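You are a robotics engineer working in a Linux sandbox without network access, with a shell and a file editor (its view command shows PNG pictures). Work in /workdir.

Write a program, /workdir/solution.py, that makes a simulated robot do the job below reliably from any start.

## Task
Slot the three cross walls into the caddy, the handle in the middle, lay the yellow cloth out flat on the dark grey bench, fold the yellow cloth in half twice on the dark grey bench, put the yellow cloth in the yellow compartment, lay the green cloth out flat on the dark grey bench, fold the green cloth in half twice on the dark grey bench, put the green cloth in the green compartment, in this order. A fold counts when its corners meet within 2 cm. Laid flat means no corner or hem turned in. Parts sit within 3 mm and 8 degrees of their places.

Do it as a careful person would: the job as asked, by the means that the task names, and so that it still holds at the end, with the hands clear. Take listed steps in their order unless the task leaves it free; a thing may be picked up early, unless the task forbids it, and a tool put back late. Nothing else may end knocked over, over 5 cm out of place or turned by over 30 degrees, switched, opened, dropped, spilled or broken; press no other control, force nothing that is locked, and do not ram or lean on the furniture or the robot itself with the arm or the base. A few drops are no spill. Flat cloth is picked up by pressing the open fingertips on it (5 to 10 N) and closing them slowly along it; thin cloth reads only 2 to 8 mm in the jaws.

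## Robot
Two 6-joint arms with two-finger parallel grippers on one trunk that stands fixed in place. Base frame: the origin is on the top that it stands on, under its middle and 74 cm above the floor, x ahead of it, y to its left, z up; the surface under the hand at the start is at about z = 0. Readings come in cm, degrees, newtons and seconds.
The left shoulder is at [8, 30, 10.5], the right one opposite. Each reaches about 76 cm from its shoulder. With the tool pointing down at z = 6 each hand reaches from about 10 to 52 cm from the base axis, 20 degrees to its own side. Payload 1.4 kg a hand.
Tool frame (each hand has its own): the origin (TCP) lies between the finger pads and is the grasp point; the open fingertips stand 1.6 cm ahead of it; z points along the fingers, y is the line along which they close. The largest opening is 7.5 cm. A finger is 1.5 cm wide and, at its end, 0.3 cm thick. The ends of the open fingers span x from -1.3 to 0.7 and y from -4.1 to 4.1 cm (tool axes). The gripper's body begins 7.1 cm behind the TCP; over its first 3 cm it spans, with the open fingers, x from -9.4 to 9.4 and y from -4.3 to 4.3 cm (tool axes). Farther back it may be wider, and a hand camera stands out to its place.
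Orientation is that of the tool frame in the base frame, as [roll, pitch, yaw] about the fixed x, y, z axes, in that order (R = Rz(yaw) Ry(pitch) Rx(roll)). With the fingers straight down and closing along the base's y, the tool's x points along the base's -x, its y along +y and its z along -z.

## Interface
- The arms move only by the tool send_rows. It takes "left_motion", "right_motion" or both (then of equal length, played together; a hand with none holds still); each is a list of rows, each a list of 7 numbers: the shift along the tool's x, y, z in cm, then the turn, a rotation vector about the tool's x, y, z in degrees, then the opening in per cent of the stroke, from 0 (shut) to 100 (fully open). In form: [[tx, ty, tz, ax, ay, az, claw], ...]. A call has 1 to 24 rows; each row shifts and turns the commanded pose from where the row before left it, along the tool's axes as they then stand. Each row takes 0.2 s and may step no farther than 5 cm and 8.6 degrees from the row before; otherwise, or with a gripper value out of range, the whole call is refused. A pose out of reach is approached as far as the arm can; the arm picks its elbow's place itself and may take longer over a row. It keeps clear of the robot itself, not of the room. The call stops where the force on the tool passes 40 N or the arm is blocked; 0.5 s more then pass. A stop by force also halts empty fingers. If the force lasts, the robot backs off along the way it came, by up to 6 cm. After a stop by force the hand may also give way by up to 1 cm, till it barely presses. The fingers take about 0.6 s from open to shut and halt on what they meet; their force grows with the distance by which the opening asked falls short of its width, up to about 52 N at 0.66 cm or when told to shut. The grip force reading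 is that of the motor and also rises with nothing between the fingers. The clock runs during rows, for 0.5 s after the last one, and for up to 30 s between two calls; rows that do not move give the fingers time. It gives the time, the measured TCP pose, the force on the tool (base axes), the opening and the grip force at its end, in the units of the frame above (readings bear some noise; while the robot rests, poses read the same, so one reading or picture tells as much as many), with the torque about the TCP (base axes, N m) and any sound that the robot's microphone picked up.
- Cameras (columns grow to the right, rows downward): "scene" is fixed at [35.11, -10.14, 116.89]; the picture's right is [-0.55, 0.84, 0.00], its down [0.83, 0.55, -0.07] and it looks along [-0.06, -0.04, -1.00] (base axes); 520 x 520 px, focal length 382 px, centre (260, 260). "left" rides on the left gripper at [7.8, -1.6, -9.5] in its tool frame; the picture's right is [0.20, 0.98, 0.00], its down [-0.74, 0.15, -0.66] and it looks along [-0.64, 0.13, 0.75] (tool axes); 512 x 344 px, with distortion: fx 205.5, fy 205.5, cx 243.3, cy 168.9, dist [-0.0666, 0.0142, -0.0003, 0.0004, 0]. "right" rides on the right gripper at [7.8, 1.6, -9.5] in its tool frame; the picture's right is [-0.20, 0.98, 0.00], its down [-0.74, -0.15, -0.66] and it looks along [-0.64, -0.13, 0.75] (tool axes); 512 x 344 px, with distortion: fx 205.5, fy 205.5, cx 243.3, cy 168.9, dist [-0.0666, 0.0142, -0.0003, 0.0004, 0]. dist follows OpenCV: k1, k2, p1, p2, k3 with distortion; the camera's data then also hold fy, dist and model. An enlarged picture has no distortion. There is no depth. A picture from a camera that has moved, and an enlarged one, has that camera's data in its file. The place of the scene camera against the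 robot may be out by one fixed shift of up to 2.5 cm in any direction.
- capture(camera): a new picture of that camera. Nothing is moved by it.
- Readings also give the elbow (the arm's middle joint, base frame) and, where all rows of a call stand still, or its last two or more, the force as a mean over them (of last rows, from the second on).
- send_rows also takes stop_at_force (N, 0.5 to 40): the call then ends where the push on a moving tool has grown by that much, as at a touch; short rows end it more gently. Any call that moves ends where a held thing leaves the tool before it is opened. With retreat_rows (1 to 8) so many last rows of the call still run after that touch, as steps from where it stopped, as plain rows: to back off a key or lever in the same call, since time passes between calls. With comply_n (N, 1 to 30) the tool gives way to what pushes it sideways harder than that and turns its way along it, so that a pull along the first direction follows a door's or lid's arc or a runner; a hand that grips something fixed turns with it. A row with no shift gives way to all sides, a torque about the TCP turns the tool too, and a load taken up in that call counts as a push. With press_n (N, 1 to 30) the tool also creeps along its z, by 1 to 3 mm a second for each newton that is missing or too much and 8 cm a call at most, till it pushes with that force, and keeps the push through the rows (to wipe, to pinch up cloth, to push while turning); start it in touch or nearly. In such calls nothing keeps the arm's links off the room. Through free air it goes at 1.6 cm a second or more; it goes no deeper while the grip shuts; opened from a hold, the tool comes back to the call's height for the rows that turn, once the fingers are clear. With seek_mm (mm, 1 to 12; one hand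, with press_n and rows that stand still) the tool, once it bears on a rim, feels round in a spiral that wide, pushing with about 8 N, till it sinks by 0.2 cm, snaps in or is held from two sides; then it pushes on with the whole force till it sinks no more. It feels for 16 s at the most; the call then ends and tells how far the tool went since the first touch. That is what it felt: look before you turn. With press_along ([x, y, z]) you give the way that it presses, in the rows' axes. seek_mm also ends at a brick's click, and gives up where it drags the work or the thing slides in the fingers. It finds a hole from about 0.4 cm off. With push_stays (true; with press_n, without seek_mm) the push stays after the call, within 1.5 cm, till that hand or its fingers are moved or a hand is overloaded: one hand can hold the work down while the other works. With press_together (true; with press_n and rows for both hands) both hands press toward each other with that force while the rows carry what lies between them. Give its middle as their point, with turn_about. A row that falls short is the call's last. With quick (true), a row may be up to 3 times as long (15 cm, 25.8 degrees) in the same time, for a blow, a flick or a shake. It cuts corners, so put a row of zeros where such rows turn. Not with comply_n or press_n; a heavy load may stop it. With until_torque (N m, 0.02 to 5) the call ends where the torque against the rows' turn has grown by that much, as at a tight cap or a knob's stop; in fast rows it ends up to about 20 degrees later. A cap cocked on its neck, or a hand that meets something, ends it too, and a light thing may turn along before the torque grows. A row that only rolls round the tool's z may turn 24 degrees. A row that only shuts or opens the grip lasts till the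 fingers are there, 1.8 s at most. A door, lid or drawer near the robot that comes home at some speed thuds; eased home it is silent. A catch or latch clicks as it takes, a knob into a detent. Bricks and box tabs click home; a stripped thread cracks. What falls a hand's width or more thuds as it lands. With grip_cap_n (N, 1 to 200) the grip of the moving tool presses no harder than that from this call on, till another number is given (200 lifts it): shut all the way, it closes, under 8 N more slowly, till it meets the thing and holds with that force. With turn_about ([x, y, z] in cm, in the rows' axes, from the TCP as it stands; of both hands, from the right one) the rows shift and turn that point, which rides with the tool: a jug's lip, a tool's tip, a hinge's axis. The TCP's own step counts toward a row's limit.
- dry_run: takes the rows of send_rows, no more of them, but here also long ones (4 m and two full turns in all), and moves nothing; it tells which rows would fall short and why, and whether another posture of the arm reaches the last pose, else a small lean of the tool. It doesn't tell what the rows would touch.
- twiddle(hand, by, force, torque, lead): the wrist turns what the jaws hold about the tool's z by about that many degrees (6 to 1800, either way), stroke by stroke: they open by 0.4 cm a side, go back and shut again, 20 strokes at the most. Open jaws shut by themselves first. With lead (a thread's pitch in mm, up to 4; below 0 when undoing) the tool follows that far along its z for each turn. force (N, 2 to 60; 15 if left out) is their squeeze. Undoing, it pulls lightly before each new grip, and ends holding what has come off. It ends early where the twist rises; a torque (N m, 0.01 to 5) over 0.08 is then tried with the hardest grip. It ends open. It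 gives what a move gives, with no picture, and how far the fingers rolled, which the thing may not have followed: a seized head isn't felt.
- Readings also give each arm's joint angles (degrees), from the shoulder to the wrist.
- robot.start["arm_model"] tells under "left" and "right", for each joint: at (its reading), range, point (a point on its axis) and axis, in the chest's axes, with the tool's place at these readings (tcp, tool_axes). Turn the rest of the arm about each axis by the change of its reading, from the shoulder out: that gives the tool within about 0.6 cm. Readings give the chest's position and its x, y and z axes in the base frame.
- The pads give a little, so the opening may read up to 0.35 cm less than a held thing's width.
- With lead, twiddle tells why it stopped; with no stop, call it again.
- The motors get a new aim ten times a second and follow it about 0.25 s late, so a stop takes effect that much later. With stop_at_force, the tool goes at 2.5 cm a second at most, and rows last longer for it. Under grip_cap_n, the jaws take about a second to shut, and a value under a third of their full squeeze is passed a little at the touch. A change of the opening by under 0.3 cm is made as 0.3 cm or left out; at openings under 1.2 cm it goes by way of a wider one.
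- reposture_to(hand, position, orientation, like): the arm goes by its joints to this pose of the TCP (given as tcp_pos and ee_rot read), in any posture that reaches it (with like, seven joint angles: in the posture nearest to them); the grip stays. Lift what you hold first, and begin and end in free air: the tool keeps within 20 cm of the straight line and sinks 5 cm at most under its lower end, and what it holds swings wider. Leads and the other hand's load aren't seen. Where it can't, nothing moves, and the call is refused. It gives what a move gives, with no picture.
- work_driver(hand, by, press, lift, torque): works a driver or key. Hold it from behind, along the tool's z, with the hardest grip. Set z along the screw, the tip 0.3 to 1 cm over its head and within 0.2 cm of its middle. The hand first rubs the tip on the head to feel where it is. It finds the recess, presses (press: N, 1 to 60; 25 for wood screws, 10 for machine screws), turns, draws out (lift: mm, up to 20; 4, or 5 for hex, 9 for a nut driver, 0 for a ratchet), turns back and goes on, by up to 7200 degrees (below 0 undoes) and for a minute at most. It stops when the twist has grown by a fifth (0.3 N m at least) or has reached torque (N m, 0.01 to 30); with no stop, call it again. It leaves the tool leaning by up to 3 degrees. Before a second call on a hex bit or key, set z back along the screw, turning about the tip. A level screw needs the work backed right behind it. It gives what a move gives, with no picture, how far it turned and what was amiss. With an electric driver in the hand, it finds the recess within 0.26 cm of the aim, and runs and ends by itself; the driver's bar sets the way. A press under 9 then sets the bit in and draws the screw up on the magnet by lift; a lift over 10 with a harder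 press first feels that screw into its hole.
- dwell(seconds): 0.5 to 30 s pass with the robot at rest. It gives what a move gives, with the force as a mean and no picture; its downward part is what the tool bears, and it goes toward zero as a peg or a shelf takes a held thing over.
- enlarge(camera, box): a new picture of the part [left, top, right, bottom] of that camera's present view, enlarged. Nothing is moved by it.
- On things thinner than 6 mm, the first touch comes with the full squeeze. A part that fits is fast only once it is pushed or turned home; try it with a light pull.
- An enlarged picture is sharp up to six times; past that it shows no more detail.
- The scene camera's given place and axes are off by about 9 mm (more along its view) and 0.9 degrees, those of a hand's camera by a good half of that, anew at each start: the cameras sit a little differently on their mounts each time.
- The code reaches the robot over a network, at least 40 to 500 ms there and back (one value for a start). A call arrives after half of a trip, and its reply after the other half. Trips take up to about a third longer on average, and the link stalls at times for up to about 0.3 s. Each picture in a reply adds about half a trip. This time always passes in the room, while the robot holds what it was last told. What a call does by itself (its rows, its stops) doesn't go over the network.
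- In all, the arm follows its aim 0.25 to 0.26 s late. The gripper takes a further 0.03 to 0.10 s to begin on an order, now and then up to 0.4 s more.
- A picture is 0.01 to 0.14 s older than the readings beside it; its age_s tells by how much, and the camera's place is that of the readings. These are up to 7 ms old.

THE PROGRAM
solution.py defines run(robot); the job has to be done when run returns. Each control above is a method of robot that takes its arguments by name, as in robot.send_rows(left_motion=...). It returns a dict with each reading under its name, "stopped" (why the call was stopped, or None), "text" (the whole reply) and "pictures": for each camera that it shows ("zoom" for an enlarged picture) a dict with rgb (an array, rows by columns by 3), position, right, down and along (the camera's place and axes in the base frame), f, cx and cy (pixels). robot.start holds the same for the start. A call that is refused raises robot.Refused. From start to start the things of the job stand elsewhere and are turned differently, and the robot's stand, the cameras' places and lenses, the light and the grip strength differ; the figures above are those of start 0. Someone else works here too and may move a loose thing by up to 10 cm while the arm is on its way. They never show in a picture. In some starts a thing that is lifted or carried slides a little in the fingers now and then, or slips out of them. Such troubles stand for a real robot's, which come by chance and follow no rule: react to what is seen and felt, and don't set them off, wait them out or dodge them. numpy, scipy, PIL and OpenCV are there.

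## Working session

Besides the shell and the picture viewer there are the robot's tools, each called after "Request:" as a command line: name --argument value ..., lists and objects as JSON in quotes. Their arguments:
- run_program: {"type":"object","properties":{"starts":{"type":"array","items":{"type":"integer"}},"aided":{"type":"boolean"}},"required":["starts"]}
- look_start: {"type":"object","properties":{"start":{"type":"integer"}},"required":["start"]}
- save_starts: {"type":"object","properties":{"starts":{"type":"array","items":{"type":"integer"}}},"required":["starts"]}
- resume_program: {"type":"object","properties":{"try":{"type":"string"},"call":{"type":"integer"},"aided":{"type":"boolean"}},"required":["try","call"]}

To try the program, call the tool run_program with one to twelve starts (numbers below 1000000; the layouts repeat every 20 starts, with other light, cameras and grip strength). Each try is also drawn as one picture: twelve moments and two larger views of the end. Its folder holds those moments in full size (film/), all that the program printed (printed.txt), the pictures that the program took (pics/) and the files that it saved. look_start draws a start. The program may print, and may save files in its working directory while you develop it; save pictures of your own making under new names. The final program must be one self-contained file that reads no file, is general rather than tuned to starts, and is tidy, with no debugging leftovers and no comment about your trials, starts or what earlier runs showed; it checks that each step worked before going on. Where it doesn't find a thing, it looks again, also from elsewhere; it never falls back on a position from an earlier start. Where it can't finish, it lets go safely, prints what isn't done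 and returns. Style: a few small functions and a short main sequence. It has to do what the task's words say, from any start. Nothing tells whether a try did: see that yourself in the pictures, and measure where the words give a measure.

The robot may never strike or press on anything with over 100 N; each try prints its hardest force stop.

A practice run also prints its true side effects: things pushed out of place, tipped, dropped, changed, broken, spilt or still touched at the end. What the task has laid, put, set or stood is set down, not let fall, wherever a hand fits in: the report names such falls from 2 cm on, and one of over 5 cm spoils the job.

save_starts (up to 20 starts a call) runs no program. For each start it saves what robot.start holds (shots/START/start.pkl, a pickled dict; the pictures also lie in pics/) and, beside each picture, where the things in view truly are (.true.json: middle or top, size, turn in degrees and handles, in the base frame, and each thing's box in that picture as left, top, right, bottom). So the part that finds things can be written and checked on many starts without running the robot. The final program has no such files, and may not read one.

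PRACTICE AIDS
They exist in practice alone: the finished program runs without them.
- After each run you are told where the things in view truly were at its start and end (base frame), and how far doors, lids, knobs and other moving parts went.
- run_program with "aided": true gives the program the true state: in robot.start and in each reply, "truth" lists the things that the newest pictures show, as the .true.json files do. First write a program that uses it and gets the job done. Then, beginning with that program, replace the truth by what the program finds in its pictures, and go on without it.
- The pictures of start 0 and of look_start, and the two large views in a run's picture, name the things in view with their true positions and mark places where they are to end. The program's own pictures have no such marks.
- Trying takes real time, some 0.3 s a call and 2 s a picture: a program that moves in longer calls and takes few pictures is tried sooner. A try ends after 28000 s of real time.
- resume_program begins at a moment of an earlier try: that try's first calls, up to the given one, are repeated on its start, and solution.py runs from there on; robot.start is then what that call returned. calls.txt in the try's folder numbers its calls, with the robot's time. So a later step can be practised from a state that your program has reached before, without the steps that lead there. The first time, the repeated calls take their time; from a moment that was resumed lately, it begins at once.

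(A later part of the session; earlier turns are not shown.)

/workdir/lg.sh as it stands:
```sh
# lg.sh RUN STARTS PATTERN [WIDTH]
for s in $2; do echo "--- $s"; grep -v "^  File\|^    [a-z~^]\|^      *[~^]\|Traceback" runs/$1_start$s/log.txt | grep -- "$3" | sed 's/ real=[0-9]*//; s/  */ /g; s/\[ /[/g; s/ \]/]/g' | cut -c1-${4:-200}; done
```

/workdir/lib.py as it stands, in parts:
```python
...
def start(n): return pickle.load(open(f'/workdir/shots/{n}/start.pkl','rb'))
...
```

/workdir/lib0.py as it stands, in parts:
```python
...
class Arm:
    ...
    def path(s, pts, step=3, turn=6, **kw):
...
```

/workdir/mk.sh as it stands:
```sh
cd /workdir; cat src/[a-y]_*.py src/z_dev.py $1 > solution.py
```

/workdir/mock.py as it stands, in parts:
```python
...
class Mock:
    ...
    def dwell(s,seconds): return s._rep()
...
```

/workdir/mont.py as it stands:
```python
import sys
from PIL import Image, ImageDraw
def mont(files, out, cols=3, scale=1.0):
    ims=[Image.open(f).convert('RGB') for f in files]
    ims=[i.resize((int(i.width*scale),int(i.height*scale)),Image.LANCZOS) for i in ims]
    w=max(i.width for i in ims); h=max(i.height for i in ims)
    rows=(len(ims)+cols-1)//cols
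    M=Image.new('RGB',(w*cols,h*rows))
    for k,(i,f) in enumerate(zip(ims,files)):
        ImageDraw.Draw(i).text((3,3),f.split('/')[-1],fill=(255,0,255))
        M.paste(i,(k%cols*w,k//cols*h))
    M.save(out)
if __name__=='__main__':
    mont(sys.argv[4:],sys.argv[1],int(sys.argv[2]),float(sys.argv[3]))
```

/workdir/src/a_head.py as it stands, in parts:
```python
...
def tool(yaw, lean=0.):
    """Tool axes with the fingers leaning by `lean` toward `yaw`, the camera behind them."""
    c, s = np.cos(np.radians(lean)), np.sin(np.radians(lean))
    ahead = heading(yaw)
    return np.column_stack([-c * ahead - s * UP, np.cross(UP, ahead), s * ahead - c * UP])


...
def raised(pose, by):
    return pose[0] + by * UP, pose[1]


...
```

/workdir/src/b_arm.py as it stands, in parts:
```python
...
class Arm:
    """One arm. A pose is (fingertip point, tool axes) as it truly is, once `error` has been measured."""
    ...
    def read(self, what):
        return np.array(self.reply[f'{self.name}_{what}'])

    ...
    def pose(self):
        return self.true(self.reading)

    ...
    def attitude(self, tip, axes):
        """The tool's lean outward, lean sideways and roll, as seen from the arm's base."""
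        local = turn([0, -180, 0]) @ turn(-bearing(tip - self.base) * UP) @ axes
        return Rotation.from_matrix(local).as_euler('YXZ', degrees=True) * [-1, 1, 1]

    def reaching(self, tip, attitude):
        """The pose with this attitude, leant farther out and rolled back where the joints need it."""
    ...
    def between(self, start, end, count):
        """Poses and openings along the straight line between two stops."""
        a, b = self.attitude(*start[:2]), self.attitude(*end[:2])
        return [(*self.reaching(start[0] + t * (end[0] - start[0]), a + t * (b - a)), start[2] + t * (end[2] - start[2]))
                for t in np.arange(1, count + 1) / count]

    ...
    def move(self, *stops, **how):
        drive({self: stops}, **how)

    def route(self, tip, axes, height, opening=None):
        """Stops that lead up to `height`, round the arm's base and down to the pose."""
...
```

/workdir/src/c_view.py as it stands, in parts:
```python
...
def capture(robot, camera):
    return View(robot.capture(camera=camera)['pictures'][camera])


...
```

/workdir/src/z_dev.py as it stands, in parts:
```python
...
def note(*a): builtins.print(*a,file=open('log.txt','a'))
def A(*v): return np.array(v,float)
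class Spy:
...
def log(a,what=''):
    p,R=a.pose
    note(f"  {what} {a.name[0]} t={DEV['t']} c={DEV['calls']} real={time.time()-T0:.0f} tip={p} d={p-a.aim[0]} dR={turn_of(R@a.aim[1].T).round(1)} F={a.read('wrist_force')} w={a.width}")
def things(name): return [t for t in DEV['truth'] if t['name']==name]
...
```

```bash
cd /workdir; bash lg.sh 017 "0 5 8" "==\|home\|STOP\|Error\|Stopped\|Lost\|Trouble\|Slipped\|down\|released\|shares\|align" 150
```

```text
--- 0
== slot 0 place 0 grasp [0. 0. 3.7] lean 10
 shares 0.43 0.53 moved [-0.55 -0. 0.19] [0. 0.86 -0.02]
 align off [0.86 0.33 0.35] true [0.2 -0.8 4.8] yaw 0 tilt 1 z [5.1, 11.7] caddy [31.0, 5.5] 90.0
 align off [0.02 0.08 0.08] true [0. 0.1 4.6] yaw 0 tilt 0 z [5.1, 11.4] caddy [31.0, 5.5] 90.0
 half down r t=55.2 c=30 tip=[30.7 6.42 5.29] d=[0.02 0.04 -0.19] dR=[-0.4 0. 0.2] F=[2.6 2.7 0.6] w=0.42
 shares 0.44 0.54 moved [0.09 -0.01 -0.06] [-0. 0.05 0.02]
 home off [0.12 0.01 1.12] [0.12 -0.01 1.05] true [0. 0.1 1.] yaw 0 tilt 0 z [1.4, 7.8] caddy [31.0, 5.5] 90.0
 down r t=58.0 c=32 tip=[30.68 6.47 4.25] d=[-0.01 0.19 0.21] dR=[0.3 -0.2 0.3] F=[2.8 3. 2.1] w=0.42
 shares 0.42 0.39 moved [-0.5 -0. -0.04] [0. 0.72 0.03]
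 home off [0.29 0.01 0.11] [-0.29 -0. -0.03] true [0. 0.1 0.] yaw 0 tilt 0 z [0.5, 6.7] caddy [31.0, 5.5] 90.0
 released [0. 0.1 0.] yaw 0 tilt 0 z [0.5, 6.7] caddy [31.0, 5.5] 90.0
== slot 1 place -3.2 grasp [-4. 0. 1.8] lean 35
 shares 0.50 0.51 moved [-0. -0. -0.05] [-0. 0.67 0.01]
 align off [0.22 0.06 0.33] true [-0. -0.2 4.65] yaw 0 tilt 1 z [5.0, 8.8] caddy [31.0, 5.5] 90.0
 half down r t=92.6 c=50 tip=[49.44 1.97 3.45] d=[-0.34 0.12 0.04] dR=[-0.2 0.4 0.3] F=[5.9 2.6 0.4] w=0.4
 shares 0.33 0.78 moved [-0.23 0.01 -0.17] [-0. 0.02 0.01]
 home off [0.1 0.01 1.2] [-0.1 0.01 1.15] true [0. -0.1 1.15] yaw 0 tilt 1 z [1.6, 5.1] caddy [30.9, 5.5] 90.0
 down r t=95.6 c=52 tip=[49.45 2.14 2.26] d=[0.01 0.07 0.18] dR=[0. -0.3 0.1] F=[6. 2.2 1.7] w=0.4
 shares 0.52 0.60 moved [-0.04 0. 0.13] [-0. 0. -0.02]
 home off [0.03 0. 0.12] [0.03 0. 0.11] true [0. 0. 0.05] yaw 0 tilt 1 z [0.5, 4.1] caddy [30.9, 5.5] 90.0
 released [0. 0. 0.05] yaw 0 tilt 1 z [0.5, 4.1] caddy [30.9, 5.5] 90.0
== slot -1 place 3.2 grasp [0. 0. 1.8] lean 0
<run_path>.Stopped: a pose was out of reach
--- 5
== slot 0 place 0 grasp [0. 0. 3.7] lean 5
 shares 0.71 0.52 moved [-0.36 0.02 0.27] [0. -0.19 0.09]
 align off [0.72 0.15 0.22] true [0.1 -0.8 4.5] yaw 0 tilt 2 z [4.7, 11.4] caddy [26.0, 5.5] 90.0
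 align off [0.02 0.24 0.13] true [0.1 -0.2 4.7] yaw 0 tilt 1 z [5.1, 11.5] caddy [26.0, 5.5] 90.0
 align off [0.02 0.26 0.07] true [0.1 -0.1 4.6] yaw -1 tilt 1 z [5.0, 11.4] caddy [26.0, 5.5] 90.0
 align off [0.16 0.1 0.16] true [0. -0.3 4.7] yaw 0 tilt 1 z [5.0, 11.6] caddy [26.0, 5.5] 90.0
 half down r t=66.6 c=42 tip=[25.94 5.83 5.42] d=[0.08 -0. -0.03] dR=[-0.3 -0.1 0.1] F=[1.5 2.8 0.1] w=0.42
 shares 0.73 0.78 moved [-0.4 0. -0.12] [-0. 0.37 0.03]
 home off [0.41 0.01 1.27] [-0.41 0. 1.15] true [0. -0.1 1.2] yaw 0 tilt 1 z [1.5, 8.1] caddy [26.0, 5.5] 90.0
 down r t=69.6 c=44 tip=[25.88 6.46 5.01] d=[-0.07 0.26 0.93] dR=[0.9 0. 0.1] F=[1.4 1. 4.4] w=0.42
 shares 0.72 0.64 moved [-0.09 0.02 0.07] [0. -0.15 0.13]
 home off [0.23 0.05 0.98] [0.23 0.02 0.79] true [0. 0.5 0.9] yaw 0 tilt 1 z [1.2, 7.7] caddy [26.0, 5.5] 90.0
 down r t=72.8 c=46 tip=[25.86 6.46 4.97] d=[-0.04 0.15 0.97] dR=[1.2 -0.1 0.] F=[-0.5 -1.5 2.7] w=0.42
 shares 0.74 0.53 moved [0.06 0.02 0.05] [0. 0.49 0.05]
 home off [0.29 0.03 0.92] [0.29 0.02 0.8] true [0. 0.5 0.8] yaw 0 tilt 1 z [1.2, 7.7] caddy [26.0, 5.5] 90.0
 down r t=76.6 c=48 tip=[25.79 6.34 4.85] d=[-0.09 0.12 0.89] dR=[1.4 -0.3 0.] F=[-2.6 -6.2 -1.5] w=0.42
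 shares 0.74 0.57 moved [-0.06 0.03 0.27] [0. -0.37 0.1]
 home off [0.15 0.04 1.25] [0.15 0.03 0.94] true [0. 0.4 0.7] yaw 0 tilt 2 z [0.9, 7.7] caddy [26.0, 5.5] 90.0
 shares 0.70 0.27 moved [0.56 0.04 0.35] [0. -1.37 0.33]
 align off [0.87 0.11 1.58] true [-0.3 -0.2 5.1] yaw 0 tilt 0 z [5.5, 11.9] caddy [26.0, 5.5] 90.0
 align off [0.2 0.06 0.26] true [0. -0.8 4.1] yaw -1 tilt 2 z [4.2, 11.1] caddy [26.0, 5.5] 90.0
 half down r t=86.7 c=57 tip=[25.9 5.64 5.65] d=[-0.08 0.43 0.58] dR=[1.3 -0.1 0.2] F=[1.3 2.4 1.3] w=0.42
 shares 0.74 0.71 moved [-0.54 -0.02 0.02] [-0. 4. -0.1]
 home off [0.04 0.03 2.35] [-0.03 -0.02 1.89] true [0. -0.3 1.5] yaw 0 tilt 2 z [1.6, 8.6] caddy [26.0, 5.5] 90.0
 shares 0.70 0.28 moved [0.17 0.02 0.46] [-0. -1.29 0.12]
 align off [0.47 0.12 1.6] true [-0.3 -0.8 4.8] yaw 0 tilt 3 z [4.8, 12.1] caddy [26.0, 5.5] 90.0
 align off [0.01 0.16 0.22] true [0.1 -0.8 3.6] yaw -1 tilt 5 z [3.2, 11.2] caddy [26.0, 5.5] 90.0
 half down r t=96.5 c=66 tip=[25.97 5.14 4.96] d=[0.06 -0.04 0.26] dR=[-0.5 -0.2 0.2] F=[2.6 4.1 2.] w=0.42
 shares 0.72 0.65 moved [-0.3 -0.04 -0.54] [0.01 2.53 -0.28]
 home off [0.37 0.09 1.54] [-0.36 -0.04 1.02] true [0. -0.9 0.8] yaw 0 tilt 6 z [0.4, 8.5] caddy [26.0, 5.5] 90.0
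 down r t=99.3 c=68 tip=[25.86 5.15 4.71] d=[-0.07 -0.2 0.96] dR=[0.1 -0.6 0.2] F=[0.1 1.4 3.2] w=0.42
 shares 0.74 0.48 moved [-0.11 0.03 0.24] [-0. -0.7 0.13]
 home off [0.31 0.05 1.14] [-0.3 0.03 1.] true [-0.1 -0.8 0.6] yaw 0 tilt 3 z [0.7, 7.8] caddy [26.0, 5.5] 90.0
 down r t=102.5 c=70 tip=[25.87 5.35 4.59] d=[-0.02 -0.15 1.08] dR=[0.7 -0.3 0.] F=[0. 1.6 4.8] w=0.42
 shares 0.73 0.46 moved [-0.03 0.02 0.04] [-0. -0.09 0.06]
 home off [0.13 0.03 1.06] [-0.13 0.02 0.93] true [0. -0.6 0.5] yaw 0 tilt 3 z [0.5, 7.8] caddy [26.0, 5.5] 90.0
 down r t=106.5 c=72 tip=[25.83 5.55 4.54] d=[-0.06 0.02 1.08] dR=[1.1 -0.5 0.] F=[-2. -4.6 1.6] w=0.42
 shares 0.73 0.44 moved [-0.06 0.02 0.1] [-0. -0.45 0.13]
 home off [0.02 0.05 1.25] [0.01 0.02 0.98] true [0. -0.4 0.5] yaw 0 tilt 3 z [0.5, 7.8] caddy [26.0, 5.5] 90.0
 shares 0.69 0.36 moved [-0.23 -0.01 0.22] [-0. 2.01 -0.07]
 align off [0.05 0.1 0.81] true [-0.2 -0.9 4.2] yaw 0 tilt 6 z [3.7, 12.0] caddy [26.0, 5.5] 90.0
 align off [0.27 0.11 0.26] true [0.1 -0.9 3.4] yaw -1 tilt 4 z [3.2, 10.9] caddy [26.0, 5.5] 90.0
 half down r t=117.9 c=81 tip=[26.05 5.16 4.76] d=[0.04 -0.15 0.28] dR=[-0.2 -0.3 -0.] F=[1.8 2.8 1.9] w=0.42
 shares 0.73 0.19 moved [-0.15 -0.05 0.35] [0.01 -0.56 -0.38]
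 home off [0.29 0.12 2.] [-0.29 -0.05 1.93] true [0.1 -0.9 0.6] yaw -1 tilt 4 z [0.4, 8.1] caddy [26.1, 5.5] 90.0
 down r t=120.8 c=83 tip=[26.06 5.16 4.5] d=[0.06 -0.33 1.87] dR=[0.6 -0.6 -0.3] F=[0.5 -1.4 6.9] w=0.42
 shares 0.72 0.15 moved [-0.13 -0.04 0.3] [0.01 -0.98 -0.29]
<run_path>.Lost: the wall is not to be seen
--- 8
== slot 0 place 0 grasp [0. 0. 3.7] lean 5
 shares 0.46 0.51 moved [-0.56 -0. 0.2] [0. 0.48 -0.01]
 align off [0.67 0.06 0.22] true [-0.1 -0.6 4.6] yaw 0 tilt 2 z [4.8, 11.6] caddy [26.0, 5.5] 90.0
 align off [0.23 0.1 0.41] true [-0.2 -0.1 3.7] yaw 0 tilt 2 z [4.0, 10.7] caddy [26.0, 5.5] 90.0
 half down r t=64.2 c=33 tip=[24.82 6.63 5.6] d=[-0.01 0.07 0.03] dR=[0.3 0. -0.] F=[2.3 3.3 1.6] w=0.42
 shares 0.38 0.28 moved [0.29 0. -0.34] [0. -2.25 0.03]
 home off [0.41 0.01 1.43] [0.4 0. 0.98] true [0. 0.1 0.8] yaw 0 tilt 2 z [0.9, 7.9] caddy [25.9, 5.5] 90.0
 down r t=67.3 c=35 tip=[24.89 6.65 5.48] d=[0.07 0.23 1.08] dR=[1.8 -0.3 0.1] F=[-0.2 -0.5 0.] w=0.42
 shares 0.38 0.29 moved [0.12 -0. -0.27] [0. -2.19 0.03]
 home off [0.51 0.01 1.29] [0.49 -0. 0.6] true [0. 0.2 0.7] yaw 0 tilt 2 z [0.9, 7.7] caddy [25.9, 5.5] 90.0
 down r t=71.0 c=37 tip=[24.87 6.13 5.32] d=[-0.02 -0.31 0.67] dR=[-0. -0.3 -0.] F=[0.2 0.7 3.2] w=0.42
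 shares 0.38 0.34 moved [0.12 -0. -0.13] [0. -1.05 0.01]
 home off [0.19 0. 0.51] [-0.19 -0. 0.34] true [0. -0.4 0.6] yaw 0 tilt 3 z [0.7, 7.8] caddy [25.9, 5.5] 90.0
 down r t=75.2 c=39 tip=[24.89 6.27 5.36] d=[0.03 -0.13 0.58] dR=[0.6 -0.6 -0.1] F=[-2.6 -5.6 -2.6] w=0.42
 shares 0.41 0.27 moved [0.18 -0. -0.01] [0. -1.34 0.01]
 home off [0.1 0. 0.7] [0.1 -0. 0.37] true [-0.1 -0.2 0.6] yaw 0 tilt 3 z [0.8, 7.7] caddy [26.0, 5.5] 90.0
 shares 0.41 0.51 moved [0.41 0. -0.28] [0. -2.67 0.02]
 align off [0.52 0.05 0.53] true [-0.4 0.1 4.3] yaw 0 tilt 3 z [4.3, 11.5] caddy [26.0, 5.5] 90.0
 align off [0.15 0.05 0.3] true [-0.1 -0.3 4.1] yaw 0 tilt 1 z [4.5, 10.9] caddy [26.0, 5.5] 90.0
 half down r t=86.0 c=48 tip=[24.88 6.52 5.86] d=[0.01 0.27 0.02] dR=[0.5 0.1 0.] F=[2.5 4.2 0.4] w=0.42
 shares 0.38 0.30 moved [-0.12 0. -0.14] [-0. 0.21 0.01]
 home off [0.19 0. 1.21] [0.19 0. 1.17] true [0. 0. 1.] yaw 0 tilt 0 z [1.4, 7.7] caddy [25.9, 5.5] 90.0
 down r t=89.0 c=50 tip=[24.82 6.42 4.81] d=[-0.06 0.07 0.33] dR=[0.3 0. 0.1] F=[0.7 1.2 1.4] w=0.42
 shares 0.40 0.41 moved [0.09 -0. 0.07] [0. -0.87 0.02]
 home off [0.19 0. 0.41] [0.19 -0. 0.2] true [0. -0.1 0.] yaw 0 tilt 0 z [0.5, 6.8] caddy [25.9, 5.5] 90.0
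 down r t=92.5 c=52 tip=[24.91 6.38 4.79] d=[0.1 0.07 0.39] dR=[0.4 -0.1 0.1] F=[1.3 2.8 2.] w=0.42
 shares 0.43 0.39 moved [0.04 -0. -0.06] [0. -0.46 0.01]
 home off [0.14 0. 0.29] [0.14 -0. 0.13] true [0. -0.1 0.] yaw 0 tilt 0 z [0.5, 6.8] caddy [25.9, 5.5] 90.0
 released [0. -0.1 0.] yaw 0 tilt 0 z [0.5, 6.8] caddy [25.9, 5.5] 90.0
== slot 1 place 3.2 grasp [-4. 0. 1.8] lean 20
<run_path>.Lost: a part is not where it was
```

```bash
cd /workdir; for s in 2 13 17; do tail -n 14 runs/017_start$s/log.txt | cut -c1-220 | grep -v "File\|^    "; done; tail -n 5 runs/017_start0/calls.txt | cut -c1-400
```

```text
<run_path>.Stopped: a pose was out of reach

<run_path>.Stopped: a pose was out of reach

<run_path>.Stopped: a pose was out of reach

61 114.2 s send_rows
62 115.6 s send_rows
63 117.2 s send_rows
64 121.2 s send_rows
65 122.1 s reposture_to
```

View /workdir/runs/017_start8/film.png

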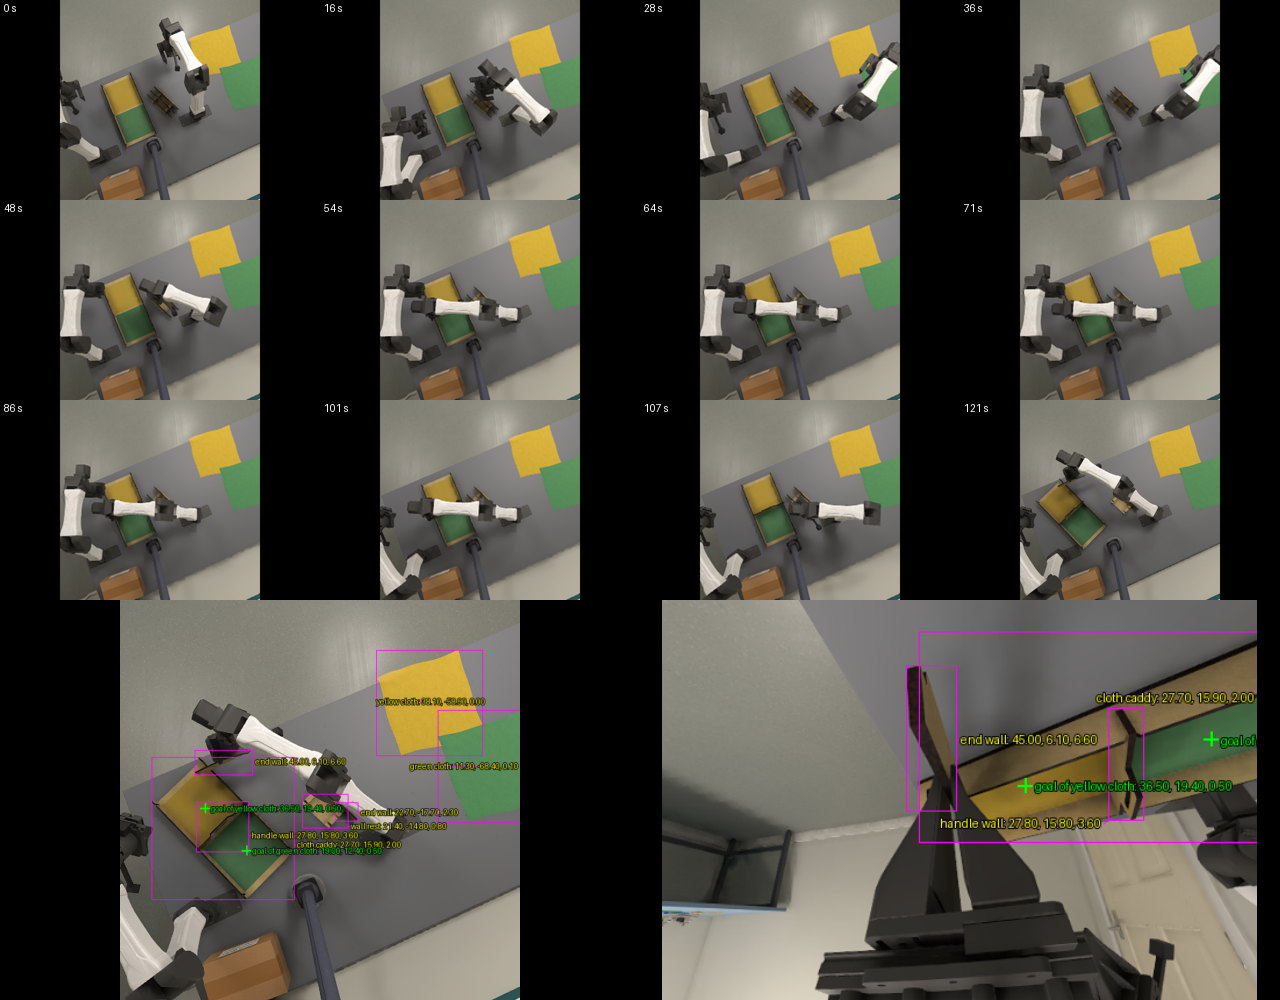

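```bash
cd /workdir; sed -n 52,70p runs/017_start8/calls.txt; tail -n 22 runs/017_start8/log.txt | cut -c1-200 | grep -v "File\|^    [a-z]"; cat runs/017_start8/printed.txt | head; ls runs/017_start8 | grep -v jpg
```

```text
52 92.5 s send_rows
53 92.7 s enlarge
54 96.3 s send_rows
55 101.2 s send_rows
56 104.9 s send_rows
57 105.1 s capture
58 106.7 s send_rows
59 107.8 s send_rows
60 109.1 s send_rows
61 110.6 s send_rows
62 112.1 s send_rows
63 116.6 s send_rows
64 117.9 s send_rows
65 119.2 s send_rows
66 120.5 s send_rows
67 120.7 s capture
== slot 1 place 3.2 grasp [-4.   0.   1.8] lean 20
   locate share 0.56 moved [0.15 0.15 0.06] [-0.1  -0.06 -0.18]
  before grip r t=109.1 c=60 real=140 tip=[ 15.89 -13.05   2.14] d=[ 0.13  0.16 -0.21] dR=[ 0.1 -0.1  0. ] F=[-1.7 -2.4 -1.6] w=2.61
  gripped r t=110.6 c=61 real=141 tip=[ 15.83 -13.01   2.17] d=[ 0.08  0.2  -0.18] dR=[0.3 0.  0.3] F=[0.1 0.3 0.4] w=0.4
   locate share 0.01 moved [0.36 1.02 0.12] [ 0.04 -0.03  0.25]
Traceback (most recent call last):
<run_path>.Lost: a part is not where it was

calls.txt
film
film.png
log.txt
pics
printed.txt
solution.py
```

```bash
cd /workdir; cat > e11.py <<'E'
def run(robot):
    import os
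    note(os.getcwd(), os.path.exists('/workdir/runs/017_start8/log.txt'), list(robot.start.keys())[:8])
    robot=Spy(robot)
    robot.start=dict(robot.start); robot.start['pictures']={n:robot.capture(camera=n)['pictures'][n] for n in ('left','right','scene')}
    arm=Arm(robot,'right'); arm.opening=0
    def see(w):
        capture(robot,'scene'); note(w,DEV['t'],arm.pose[0],[(t['centre'],t['yaw']) for t in things('cloth caddy')])
    see('start')
    arm.move(raised(arm.aim,12)); see('up')
    for t in (.2,.4,.6,.8,1):
        p=A(16,-13,18)+t*A(28,14,0)
        arm.move(arm.reaching(p,arm.attitude(*arm.aim))); see(t)
    arm.move(raised(arm.aim,-6)); see('down')
    robot.dwell(seconds=3); see('wait')
E
bash mk.sh e11.py
```

```text
(no output)
```

Request:
resume_program --try "017_start8" --call 62 --aided true

```text
start 8: the program ran to its end; ended at 129 s after 21 calls; force stops 0; side effects: caddy end1 is still touched; picture: runs/018_start8/film.png
truly, at the start (base frame, cm): end wall middle [22.8, -17.9, 2.3], turned -157.0 degrees; handle wall middle [21.5, -15.0, 3.6], turned -157.0 degrees; end wall middle [20.3, -12.0, 2.3], turned -157.0 degrees; yellow cloth middle [38.1, -58.9, 0.0], its own corners [[50.6, -75.3, 0.1], [53.5, -47.5, -2.2], [26.4, -43.1, 0.1], [22.6, -71.0, 0.1]], 100% lying open; dark grey bench top [13.5, -29.0, 0.0], turned 90.0 degrees; yellow compartment top [35.4, 5.5, 0.5], turned 90.0 degrees; green cloth middle [11.3, -68.4, 0.1], its own corners [[24.4, -84.3, 0.1], [27.2, -56.3, 0.1], [-1.0, -53.1, 0.1], [-3.7, -81.1, 0.1]], 100% lying open; green compartment top [16.6, 5.5, 0.5], turned 90.0 degrees; wall rest middle [21.5, -15.0, 0.8], turned 113.0 degrees; cloth caddy middle [26.0, 5.5,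 2.0], turned 90.0 degrees
truly, at the end (base frame, cm): end wall middle [22.7, -17.7, 2.3], turned -157.0 degrees; handle wall middle [25.9, 5.4, 3.6], turned -90.0 degrees; end wall middle [47.5, 0.8, 10.0], turned -175.0 degrees; yellow cloth middle [38.1, -58.9, 0.0], its own corners [[50.6, -75.3, 0.1], [53.5, -47.5, -2.2], [26.4, -43.1, 0.1], [22.6, -71.0, 0.1]], 100% lying open; yellow compartment top [35.3, 5.4, 0.5], turned 90.0 degrees; green cloth middle [11.3, -68.4, 0.1], its own corners [[24.4, -84.3, 0.1], [27.2, -56.3, 0.1], [-1.0, -53.1, 0.1], [-3.7, -81.1, 0.1]], 100% lying open; green compartment top [16.5, 5.5, 0.5], turned 90.0 degrees; cloth caddy middle [25.9, 5.5, 2.0], turned 90.0 degrees; wall rest middle [21.4, -14.8, 0.8], turned 113.0 degrees
```

```bash
cd /workdir; cat runs/018_start8/log.txt; cat > e11.py <<'E'
def run(robot):
    robot=Spy(robot)
    robot.start=dict(robot.start); robot.start['pictures']={n:robot.capture(camera=n)['pictures'][n] for n in ('left','right','scene')}
    arm=Arm(robot,'right'); arm.opening=0
    def see(w):
        capture(robot,'scene'); note(w,DEV['t'],arm.pose[0],[(t['centre'],t['yaw']) for t in things('cloth caddy')],[(t['centre'],t['yaw'],t['foot_top_z']) for t in things('end wall') if t['centre'][2]>3])
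    see('start')
    stops=arm.route(A(44.8,1.5,6.9),tool(90,20),9.5)
    for i,s in enumerate(stops):
        if i in (1,2,3):
            for p in arm.between((*arm.aim,0),(*s[:2],0),3): arm.move(p); see(i)
        else: arm.move(s); see(i)
    robot.dwell(seconds=3); see('wait')
E
bash mk.sh e11.py
```

```text
/workdir/runs/018_start8 True ['stopped', 'text', 't', 'left_tcp_pos', 'left_ee_rot', 'left_wrist_force', 'left_moment', 'left_gripper_width']
start 114.0 [ 16.46 -13.03   7.09] [([25.9, 5.5, 2.0], 90.0)]
up 115.8 [ 17.   -12.2   19.29] [([25.9, 5.5, 2.0], 90.0)]
0.2 117.2 [ 21.28 -10.55  17.67] [([25.9, 5.5, 2.0], 90.0)]
0.4 118.6 [27.24 -7.46 17.79] [([25.9, 5.5, 2.0], 90.0)]
0.6 120.0 [32.81 -4.48 17.8 ] [([25.9, 5.5, 2.0], 90.0)]
0.8 121.3 [38.8  -1.45 17.93] [([25.9, 5.5, 2.0], 90.0)]
1 122.8 [44.27  0.92 18.1 ] [([25.9, 5.5, 2.0], 90.0)]
down 124.3 [43.6   0.39 10.96] [([25.9, 5.5, 2.0], 90.0)]
wait 128.3 [43.6   0.39 10.96] [([25.9, 5.5, 2.0], 90.0)]
```

Request:
resume_program --try "017_start8" --call 62 --aided true

```text
start 8: the program ran to its end; ended at 134 s after 29 calls; force stops 0; side effects: caddy end1 is still touched; picture: runs/019_start8/film.png
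truly, at the start (base frame, cm): end wall middle [22.8, -17.9, 2.3], turned -157.0 degrees; handle wall middle [21.5, -15.0, 3.6], turned -157.0 degrees; end wall middle [20.3, -12.0, 2.3], turned -157.0 degrees; yellow cloth middle [38.1, -58.9, 0.0], its own corners [[50.6, -75.3, 0.1], [53.5, -47.5, -2.2], [26.4, -43.1, 0.1], [22.6, -71.0, 0.1]], 100% lying open; dark grey bench top [13.5, -29.0, 0.0], turned 90.0 degrees; yellow compartment top [35.4, 5.5, 0.5], turned 90.0 degrees; green cloth middle [11.3, -68.4, 0.1], its own corners [[24.4, -84.3, 0.1], [27.2, -56.3, 0.1], [-1.0, -53.1, 0.1], [-3.7, -81.1, 0.1]], 100% lying open; green compartment top [16.6, 5.5, 0.5], turned 90.0 degrees; wall rest middle [21.5, -15.0, 0.8], turned 113.0 degrees; cloth caddy middle [26.0, 5.5, 2.0], turned 90.0 degrees
truly, at the end (base frame, cm): end wall middle [22.7, -17.7, 2.3], turned -157.0 degrees; handle wall middle [28.5, 15.7, 3.6], turned -69.0 degrees; end wall middle [44.4, 5.2, 6.3], turned -93.0 degrees; yellow cloth middle [38.1, -58.9, 0.0], its own corners [[50.6, -75.3, 0.1], [53.5, -47.5, -2.2], [26.4, -43.1, 0.1], [22.6, -71.0, 0.1]], 100% lying open; yellow compartment top [37.2, 19.2, 0.5], turned 111.0 degrees; green cloth middle [11.3, -68.4, 0.1], its own corners [[24.4, -84.3, 0.1], [27.2, -56.3, 0.1], [-1.0, -53.1, 0.1], [-3.7, -81.1, 0.1]], 100% lying open; green compartment top [19.7, 12.4, 0.5], turned 111.0 degrees; cloth caddy middle [28.5, 15.8, 2.0], turned 111.0 degrees; wall rest middle [21.4, -14.8, 0.8], turned 113.0 degrees
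```

```bash
cd /workdir; cat runs/019_start8/log.txt
```

```text
start 113.9 [ 16.45 -13.02   7.07] [([25.9, 5.5, 2.0], 90.0)] [([19.8, -12.3, 5.4], -157.0, [1.4, 9.4])]
0 115.1 [ 16.9  -12.28   9.5 ] [([25.9, 5.5, 2.0], 90.0)] [([20.0, -11.9, 7.8], -156.0, [4.0, 11.7])]
1 116.5 [ 19.17 -10.67   9.3 ] [([25.9, 5.5, 2.0], 90.0)] [([22.2, -9.5, 7.6], -150.0, [3.3, 11.8])]
1 118.0 [22.05 -8.78  9.42] [([26.3, 7.0, 2.0], 93.0)] [([24.9, -7.5, 7.6], -145.0, [3.0, 12.1])]
1 119.4 [24.67 -6.6   9.59] [([26.9, 9.8, 2.0], 98.0)] [([27.1, -5.0, 7.7], -137.0, [3.0, 12.4])]
2 120.8 [27.87 -4.77  9.67] [([27.9, 12.1, 2.0], 103.0)] [([30.0, -2.8, 7.8], -130.0, [3.0, 12.6])]
2 122.2 [31.12 -3.32  9.72] [([28.3, 13.6, 2.0], 106.0)] [([32.9, -1.1, 7.9], -123.0, [3.0, 12.7])]
2 123.6 [34.28 -1.74  9.69] [([28.5, 15.0, 2.0], 109.0)] [([35.6, 0.7, 7.9], -115.0, [3.0, 12.7])]
3 125.0 [37.88 -1.03  9.64] [([28.5, 15.2, 2.0], 110.0)] [([38.8, 1.5, 7.8], -109.0, [3.0, 12.6])]
3 126.4 [41.58  0.12  9.46] [([28.5, 15.8, 2.0], 111.0)] [([41.9, 2.8, 7.8], -101.0, [3.3, 12.3])]
3 127.9 [45.26  1.6   9.62] [([28.5, 15.8, 2.0], 111.0)] [([44.7, 4.3, 8.2], -93.0, [4.1, 12.3])]
4 129.2 [44.46  1.79  7.35] [([28.5, 15.8, 2.0], 111.0)] [([44.3, 5.1, 6.3], -93.0, [3.8, 8.9])]
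wait 133.2 [44.46  1.79  7.35] [([28.5, 15.8, 2.0], 111.0)] [([44.4, 5.2, 6.3], -93.0, [3.8, 8.9])]
```

```bash
cd /workdir; cat > e11.py <<'E'
def run(robot):
    robot=Spy(robot)
    robot.start=dict(robot.start); robot.start['pictures']={n:robot.capture(camera=n)['pictures'][n] for n in ('left','right','scene')}
    arm=Arm(robot,'right'); arm.opening=0
    def see(w):
        capture(robot,'right'); note(w,DEV['t'],arm.pose[0],arm.attitude(*arm.pose),arm.width,arm.read('grasp_force'),arm.read('wrist_force'),[(t['centre'],t['yaw']) for t in things('wall rest')],[(t['centre'],t['yaw'],t['foot_top_z']) for t in things('end wall') if t['centre'][1]>-15])
    see('start')
    for i in range(8):
        arm.move(raised(arm.aim,.7)); see(i)
    robot.dwell(seconds=3); see('wait')
E
bash mk.sh e11.py
```

```text
(no output)
```

Request:
resume_program --try "017_start8" --call 61 --aided true

```text
start 8: the program ran to its end; ended at 126 s after 23 calls; force stops 0; side effects: caddy end1 is still touched; picture: runs/020_start8/film.png
truly, at the start (base frame, cm): end wall middle [22.8, -17.9, 2.3], turned -157.0 degrees; handle wall middle [21.5, -15.0, 3.6], turned -157.0 degrees; end wall middle [20.3, -12.0, 2.3], turned -157.0 degrees; yellow cloth middle [38.1, -58.9, 0.0], its own corners [[50.6, -75.3, 0.1], [53.5, -47.5, -2.2], [26.4, -43.1, 0.1], [22.6, -71.0, 0.1]], 100% lying open; dark grey bench top [13.5, -29.0, 0.0], turned 90.0 degrees; yellow compartment top [35.4, 5.5, 0.5], turned 90.0 degrees; green cloth middle [11.3, -68.4, 0.1], its own corners [[24.4, -84.3, 0.1], [27.2, -56.3, 0.1], [-1.0, -53.1, 0.1], [-3.7, -81.1, 0.1]], 100% lying open; green compartment top [16.6, 5.5, 0.5], turned 90.0 degrees; wall rest middle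 [21.5, -15.0, 0.8], turned 113.0 degrees; cloth caddy middle [26.0, 5.5, 2.0], turned 90.0 degrees
truly, at the end (base frame, cm): end wall middle [22.7, -17.8, 2.3], turned -157.0 degrees; handle wall middle [25.9, 5.4, 3.6], turned -90.0 degrees; end wall middle [19.9, -12.0, 6.6], turned -157.0 degrees; yellow cloth middle [38.1, -58.9, 0.0], its own corners [[50.6, -75.3, 0.1], [53.5, -47.5, -2.2], [26.4, -43.1, 0.1], [22.6, -71.0, 0.1]], 100% lying open; dark grey bench top [13.5, -29.0, 0.0], turned 90.0 degrees; yellow compartment top [35.3, 5.4, 0.5], turned 90.0 degrees; green cloth middle [11.3, -68.4, 0.1], its own corners [[24.4, -84.3, 0.1], [27.2, -56.3, 0.1], [-1.0, -53.1, 0.1], [-3.7, -81.1, 0.1]], 100% lying open; green compartment top [16.5, 5.5, 0.5], turned 90.0 degrees; wall rest middle [21.5, -14.8, 0.8], turned 113.0 degrees; cloth caddy middle [25.9, 5.5, 2.0], turned 90.0 degrees
```

```bash
cd /workdir; cat runs/020_start8/log.txt; ls runs/020_start8/pics | head -30
```

```text
start 112.4 [ 16.62 -12.58   2.43] [18.24 11.11 30.03] 0.4 58.1 [0.2 0.3 1.4] [([21.5, -14.8, 0.8], 113.0)] [([20.2, -11.8, 2.3], -157.0, [0.5, 4.0])]
0 113.7 [ 16.69 -12.6    3.  ] [18.35 11.13 29.91] 0.4 58.2 [-0.9  0.9 -1.7] [([21.5, -14.8, 0.8], 113.0)] [([20.2, -11.9, 3.0], -157.0, [1.2, 4.8])]
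1 114.9 [ 16.65 -12.65   3.7 ] [18.5  11.07 29.81] 0.4 58.0 [-0.5  0.1 -2.2] [([21.5, -14.8, 0.8], 113.0)] [([20.1, -11.9, 3.5], -157.0, [1.8, 5.3])]
2 116.1 [ 16.73 -12.58   4.39] [18.5  11.07 29.82] 0.4 57.7 [-0.1 -0.3 -2.4] [([21.5, -14.8, 0.8], 113.0)] [([20.0, -11.9, 3.5], -157.0, [0.1, 6.8])]
3 117.3 [ 16.67 -12.68   5.04] [18.38 11.07 29.75] 0.4 57.8 [-0.9  0.2 -2.9] [([21.5, -14.8, 0.8], 113.0)] [([19.9, -12.0, 3.7], -157.0, [0.7, 6.6])]
4 118.5 [ 16.66 -12.65   5.75] [18.45 11.14 29.79] 0.4 58.4 [-0.2  0.3 -2.3] [([21.5, -14.8, 0.8], 113.0)] [([19.9, -12.0, 4.4], -157.0, [1.4, 7.3])]
5 119.7 [ 16.73 -12.67   6.53] [18.52 11.02 29.68] 0.4 58.5 [-1.8 -0.6 -1.6] [([21.5, -14.8, 0.8], 113.0)] [([19.9, -12.0, 5.1], -157.0, [2.2, 8.1])]
6 120.8 [ 16.68 -12.71   7.19] [18.48 11.1  29.65] 0.4 57.9 [ 0.1  0.  -1.9] [([21.5, -14.8, 0.8], 113.0)] [([19.9, -12.1, 5.8], -157.0, [2.9, 8.8])]
7 122.0 [ 16.67 -12.72   7.93] [18.39 11.05 29.68] 0.4 58.1 [-0.4 -0.6 -2. ] [([21.5, -14.8, 0.8], 113.0)] [([19.9, -12.0, 6.6], -157.0, [3.6, 9.5])]
wait 126.1 [ 16.67 -12.72   7.93] [18.39 11.05 29.68] 0.4 58.1 [-0.4 -0.6 -2. ] [([21.5, -14.8, 0.8], 113.0)] [([19.9, -12.0, 6.6], -157.0, [3.7, 9.5])]
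078_left.json
078_left.png
079_right.json
079_right.png
080_scene.json
080_scene.png
082_right.json
082_right.png
084_right.json
084_right.png
086_right.json
086_right.png
088_right.json
088_right.png
090_right.json
090_right.png
093_right.json
093_right.png
095_right.json
095_right.png
097_right.json
097_right.png
099_right.json
099_right.png
102_right.json
102_right.png
```

```bash
cd /workdir/runs/017_start5; ls k*.jpg | tr '\n' ' '; python3 ../../mont.py ../../v/m.png 2 1.5 k*_43.jpg k*_71.jpg
```

```text
k001_18.jpg k002_28.jpg k003_29.jpg k004_29.jpg k005_33.jpg k006_37.jpg k007_41.jpg k008_43.jpg k009_43.jpg k010_45.jpg k011_45.jpg k012_47.jpg k013_47.jpg k014_49.jpg k015_49.jpg k016_51.jpg k017_52.jpg k018_52.jpg k019_56.jpg k020_58.jpg k021_58.jpg k022_60.jpg k023_61.jpg k024_61.jpg k025_65.jpg k026_67.jpg k027_67.jpg k028_69.jpg k029_69.jpg k030_71.jpg k031_71.jpg k032_73.jpg k033_73.jpg k034_75.jpg k035_76.jpg k036_76.jpg k037_80.jpg k038_82.jpg k039_82.jpg k040_84.jpg k041_84.jpg 
```

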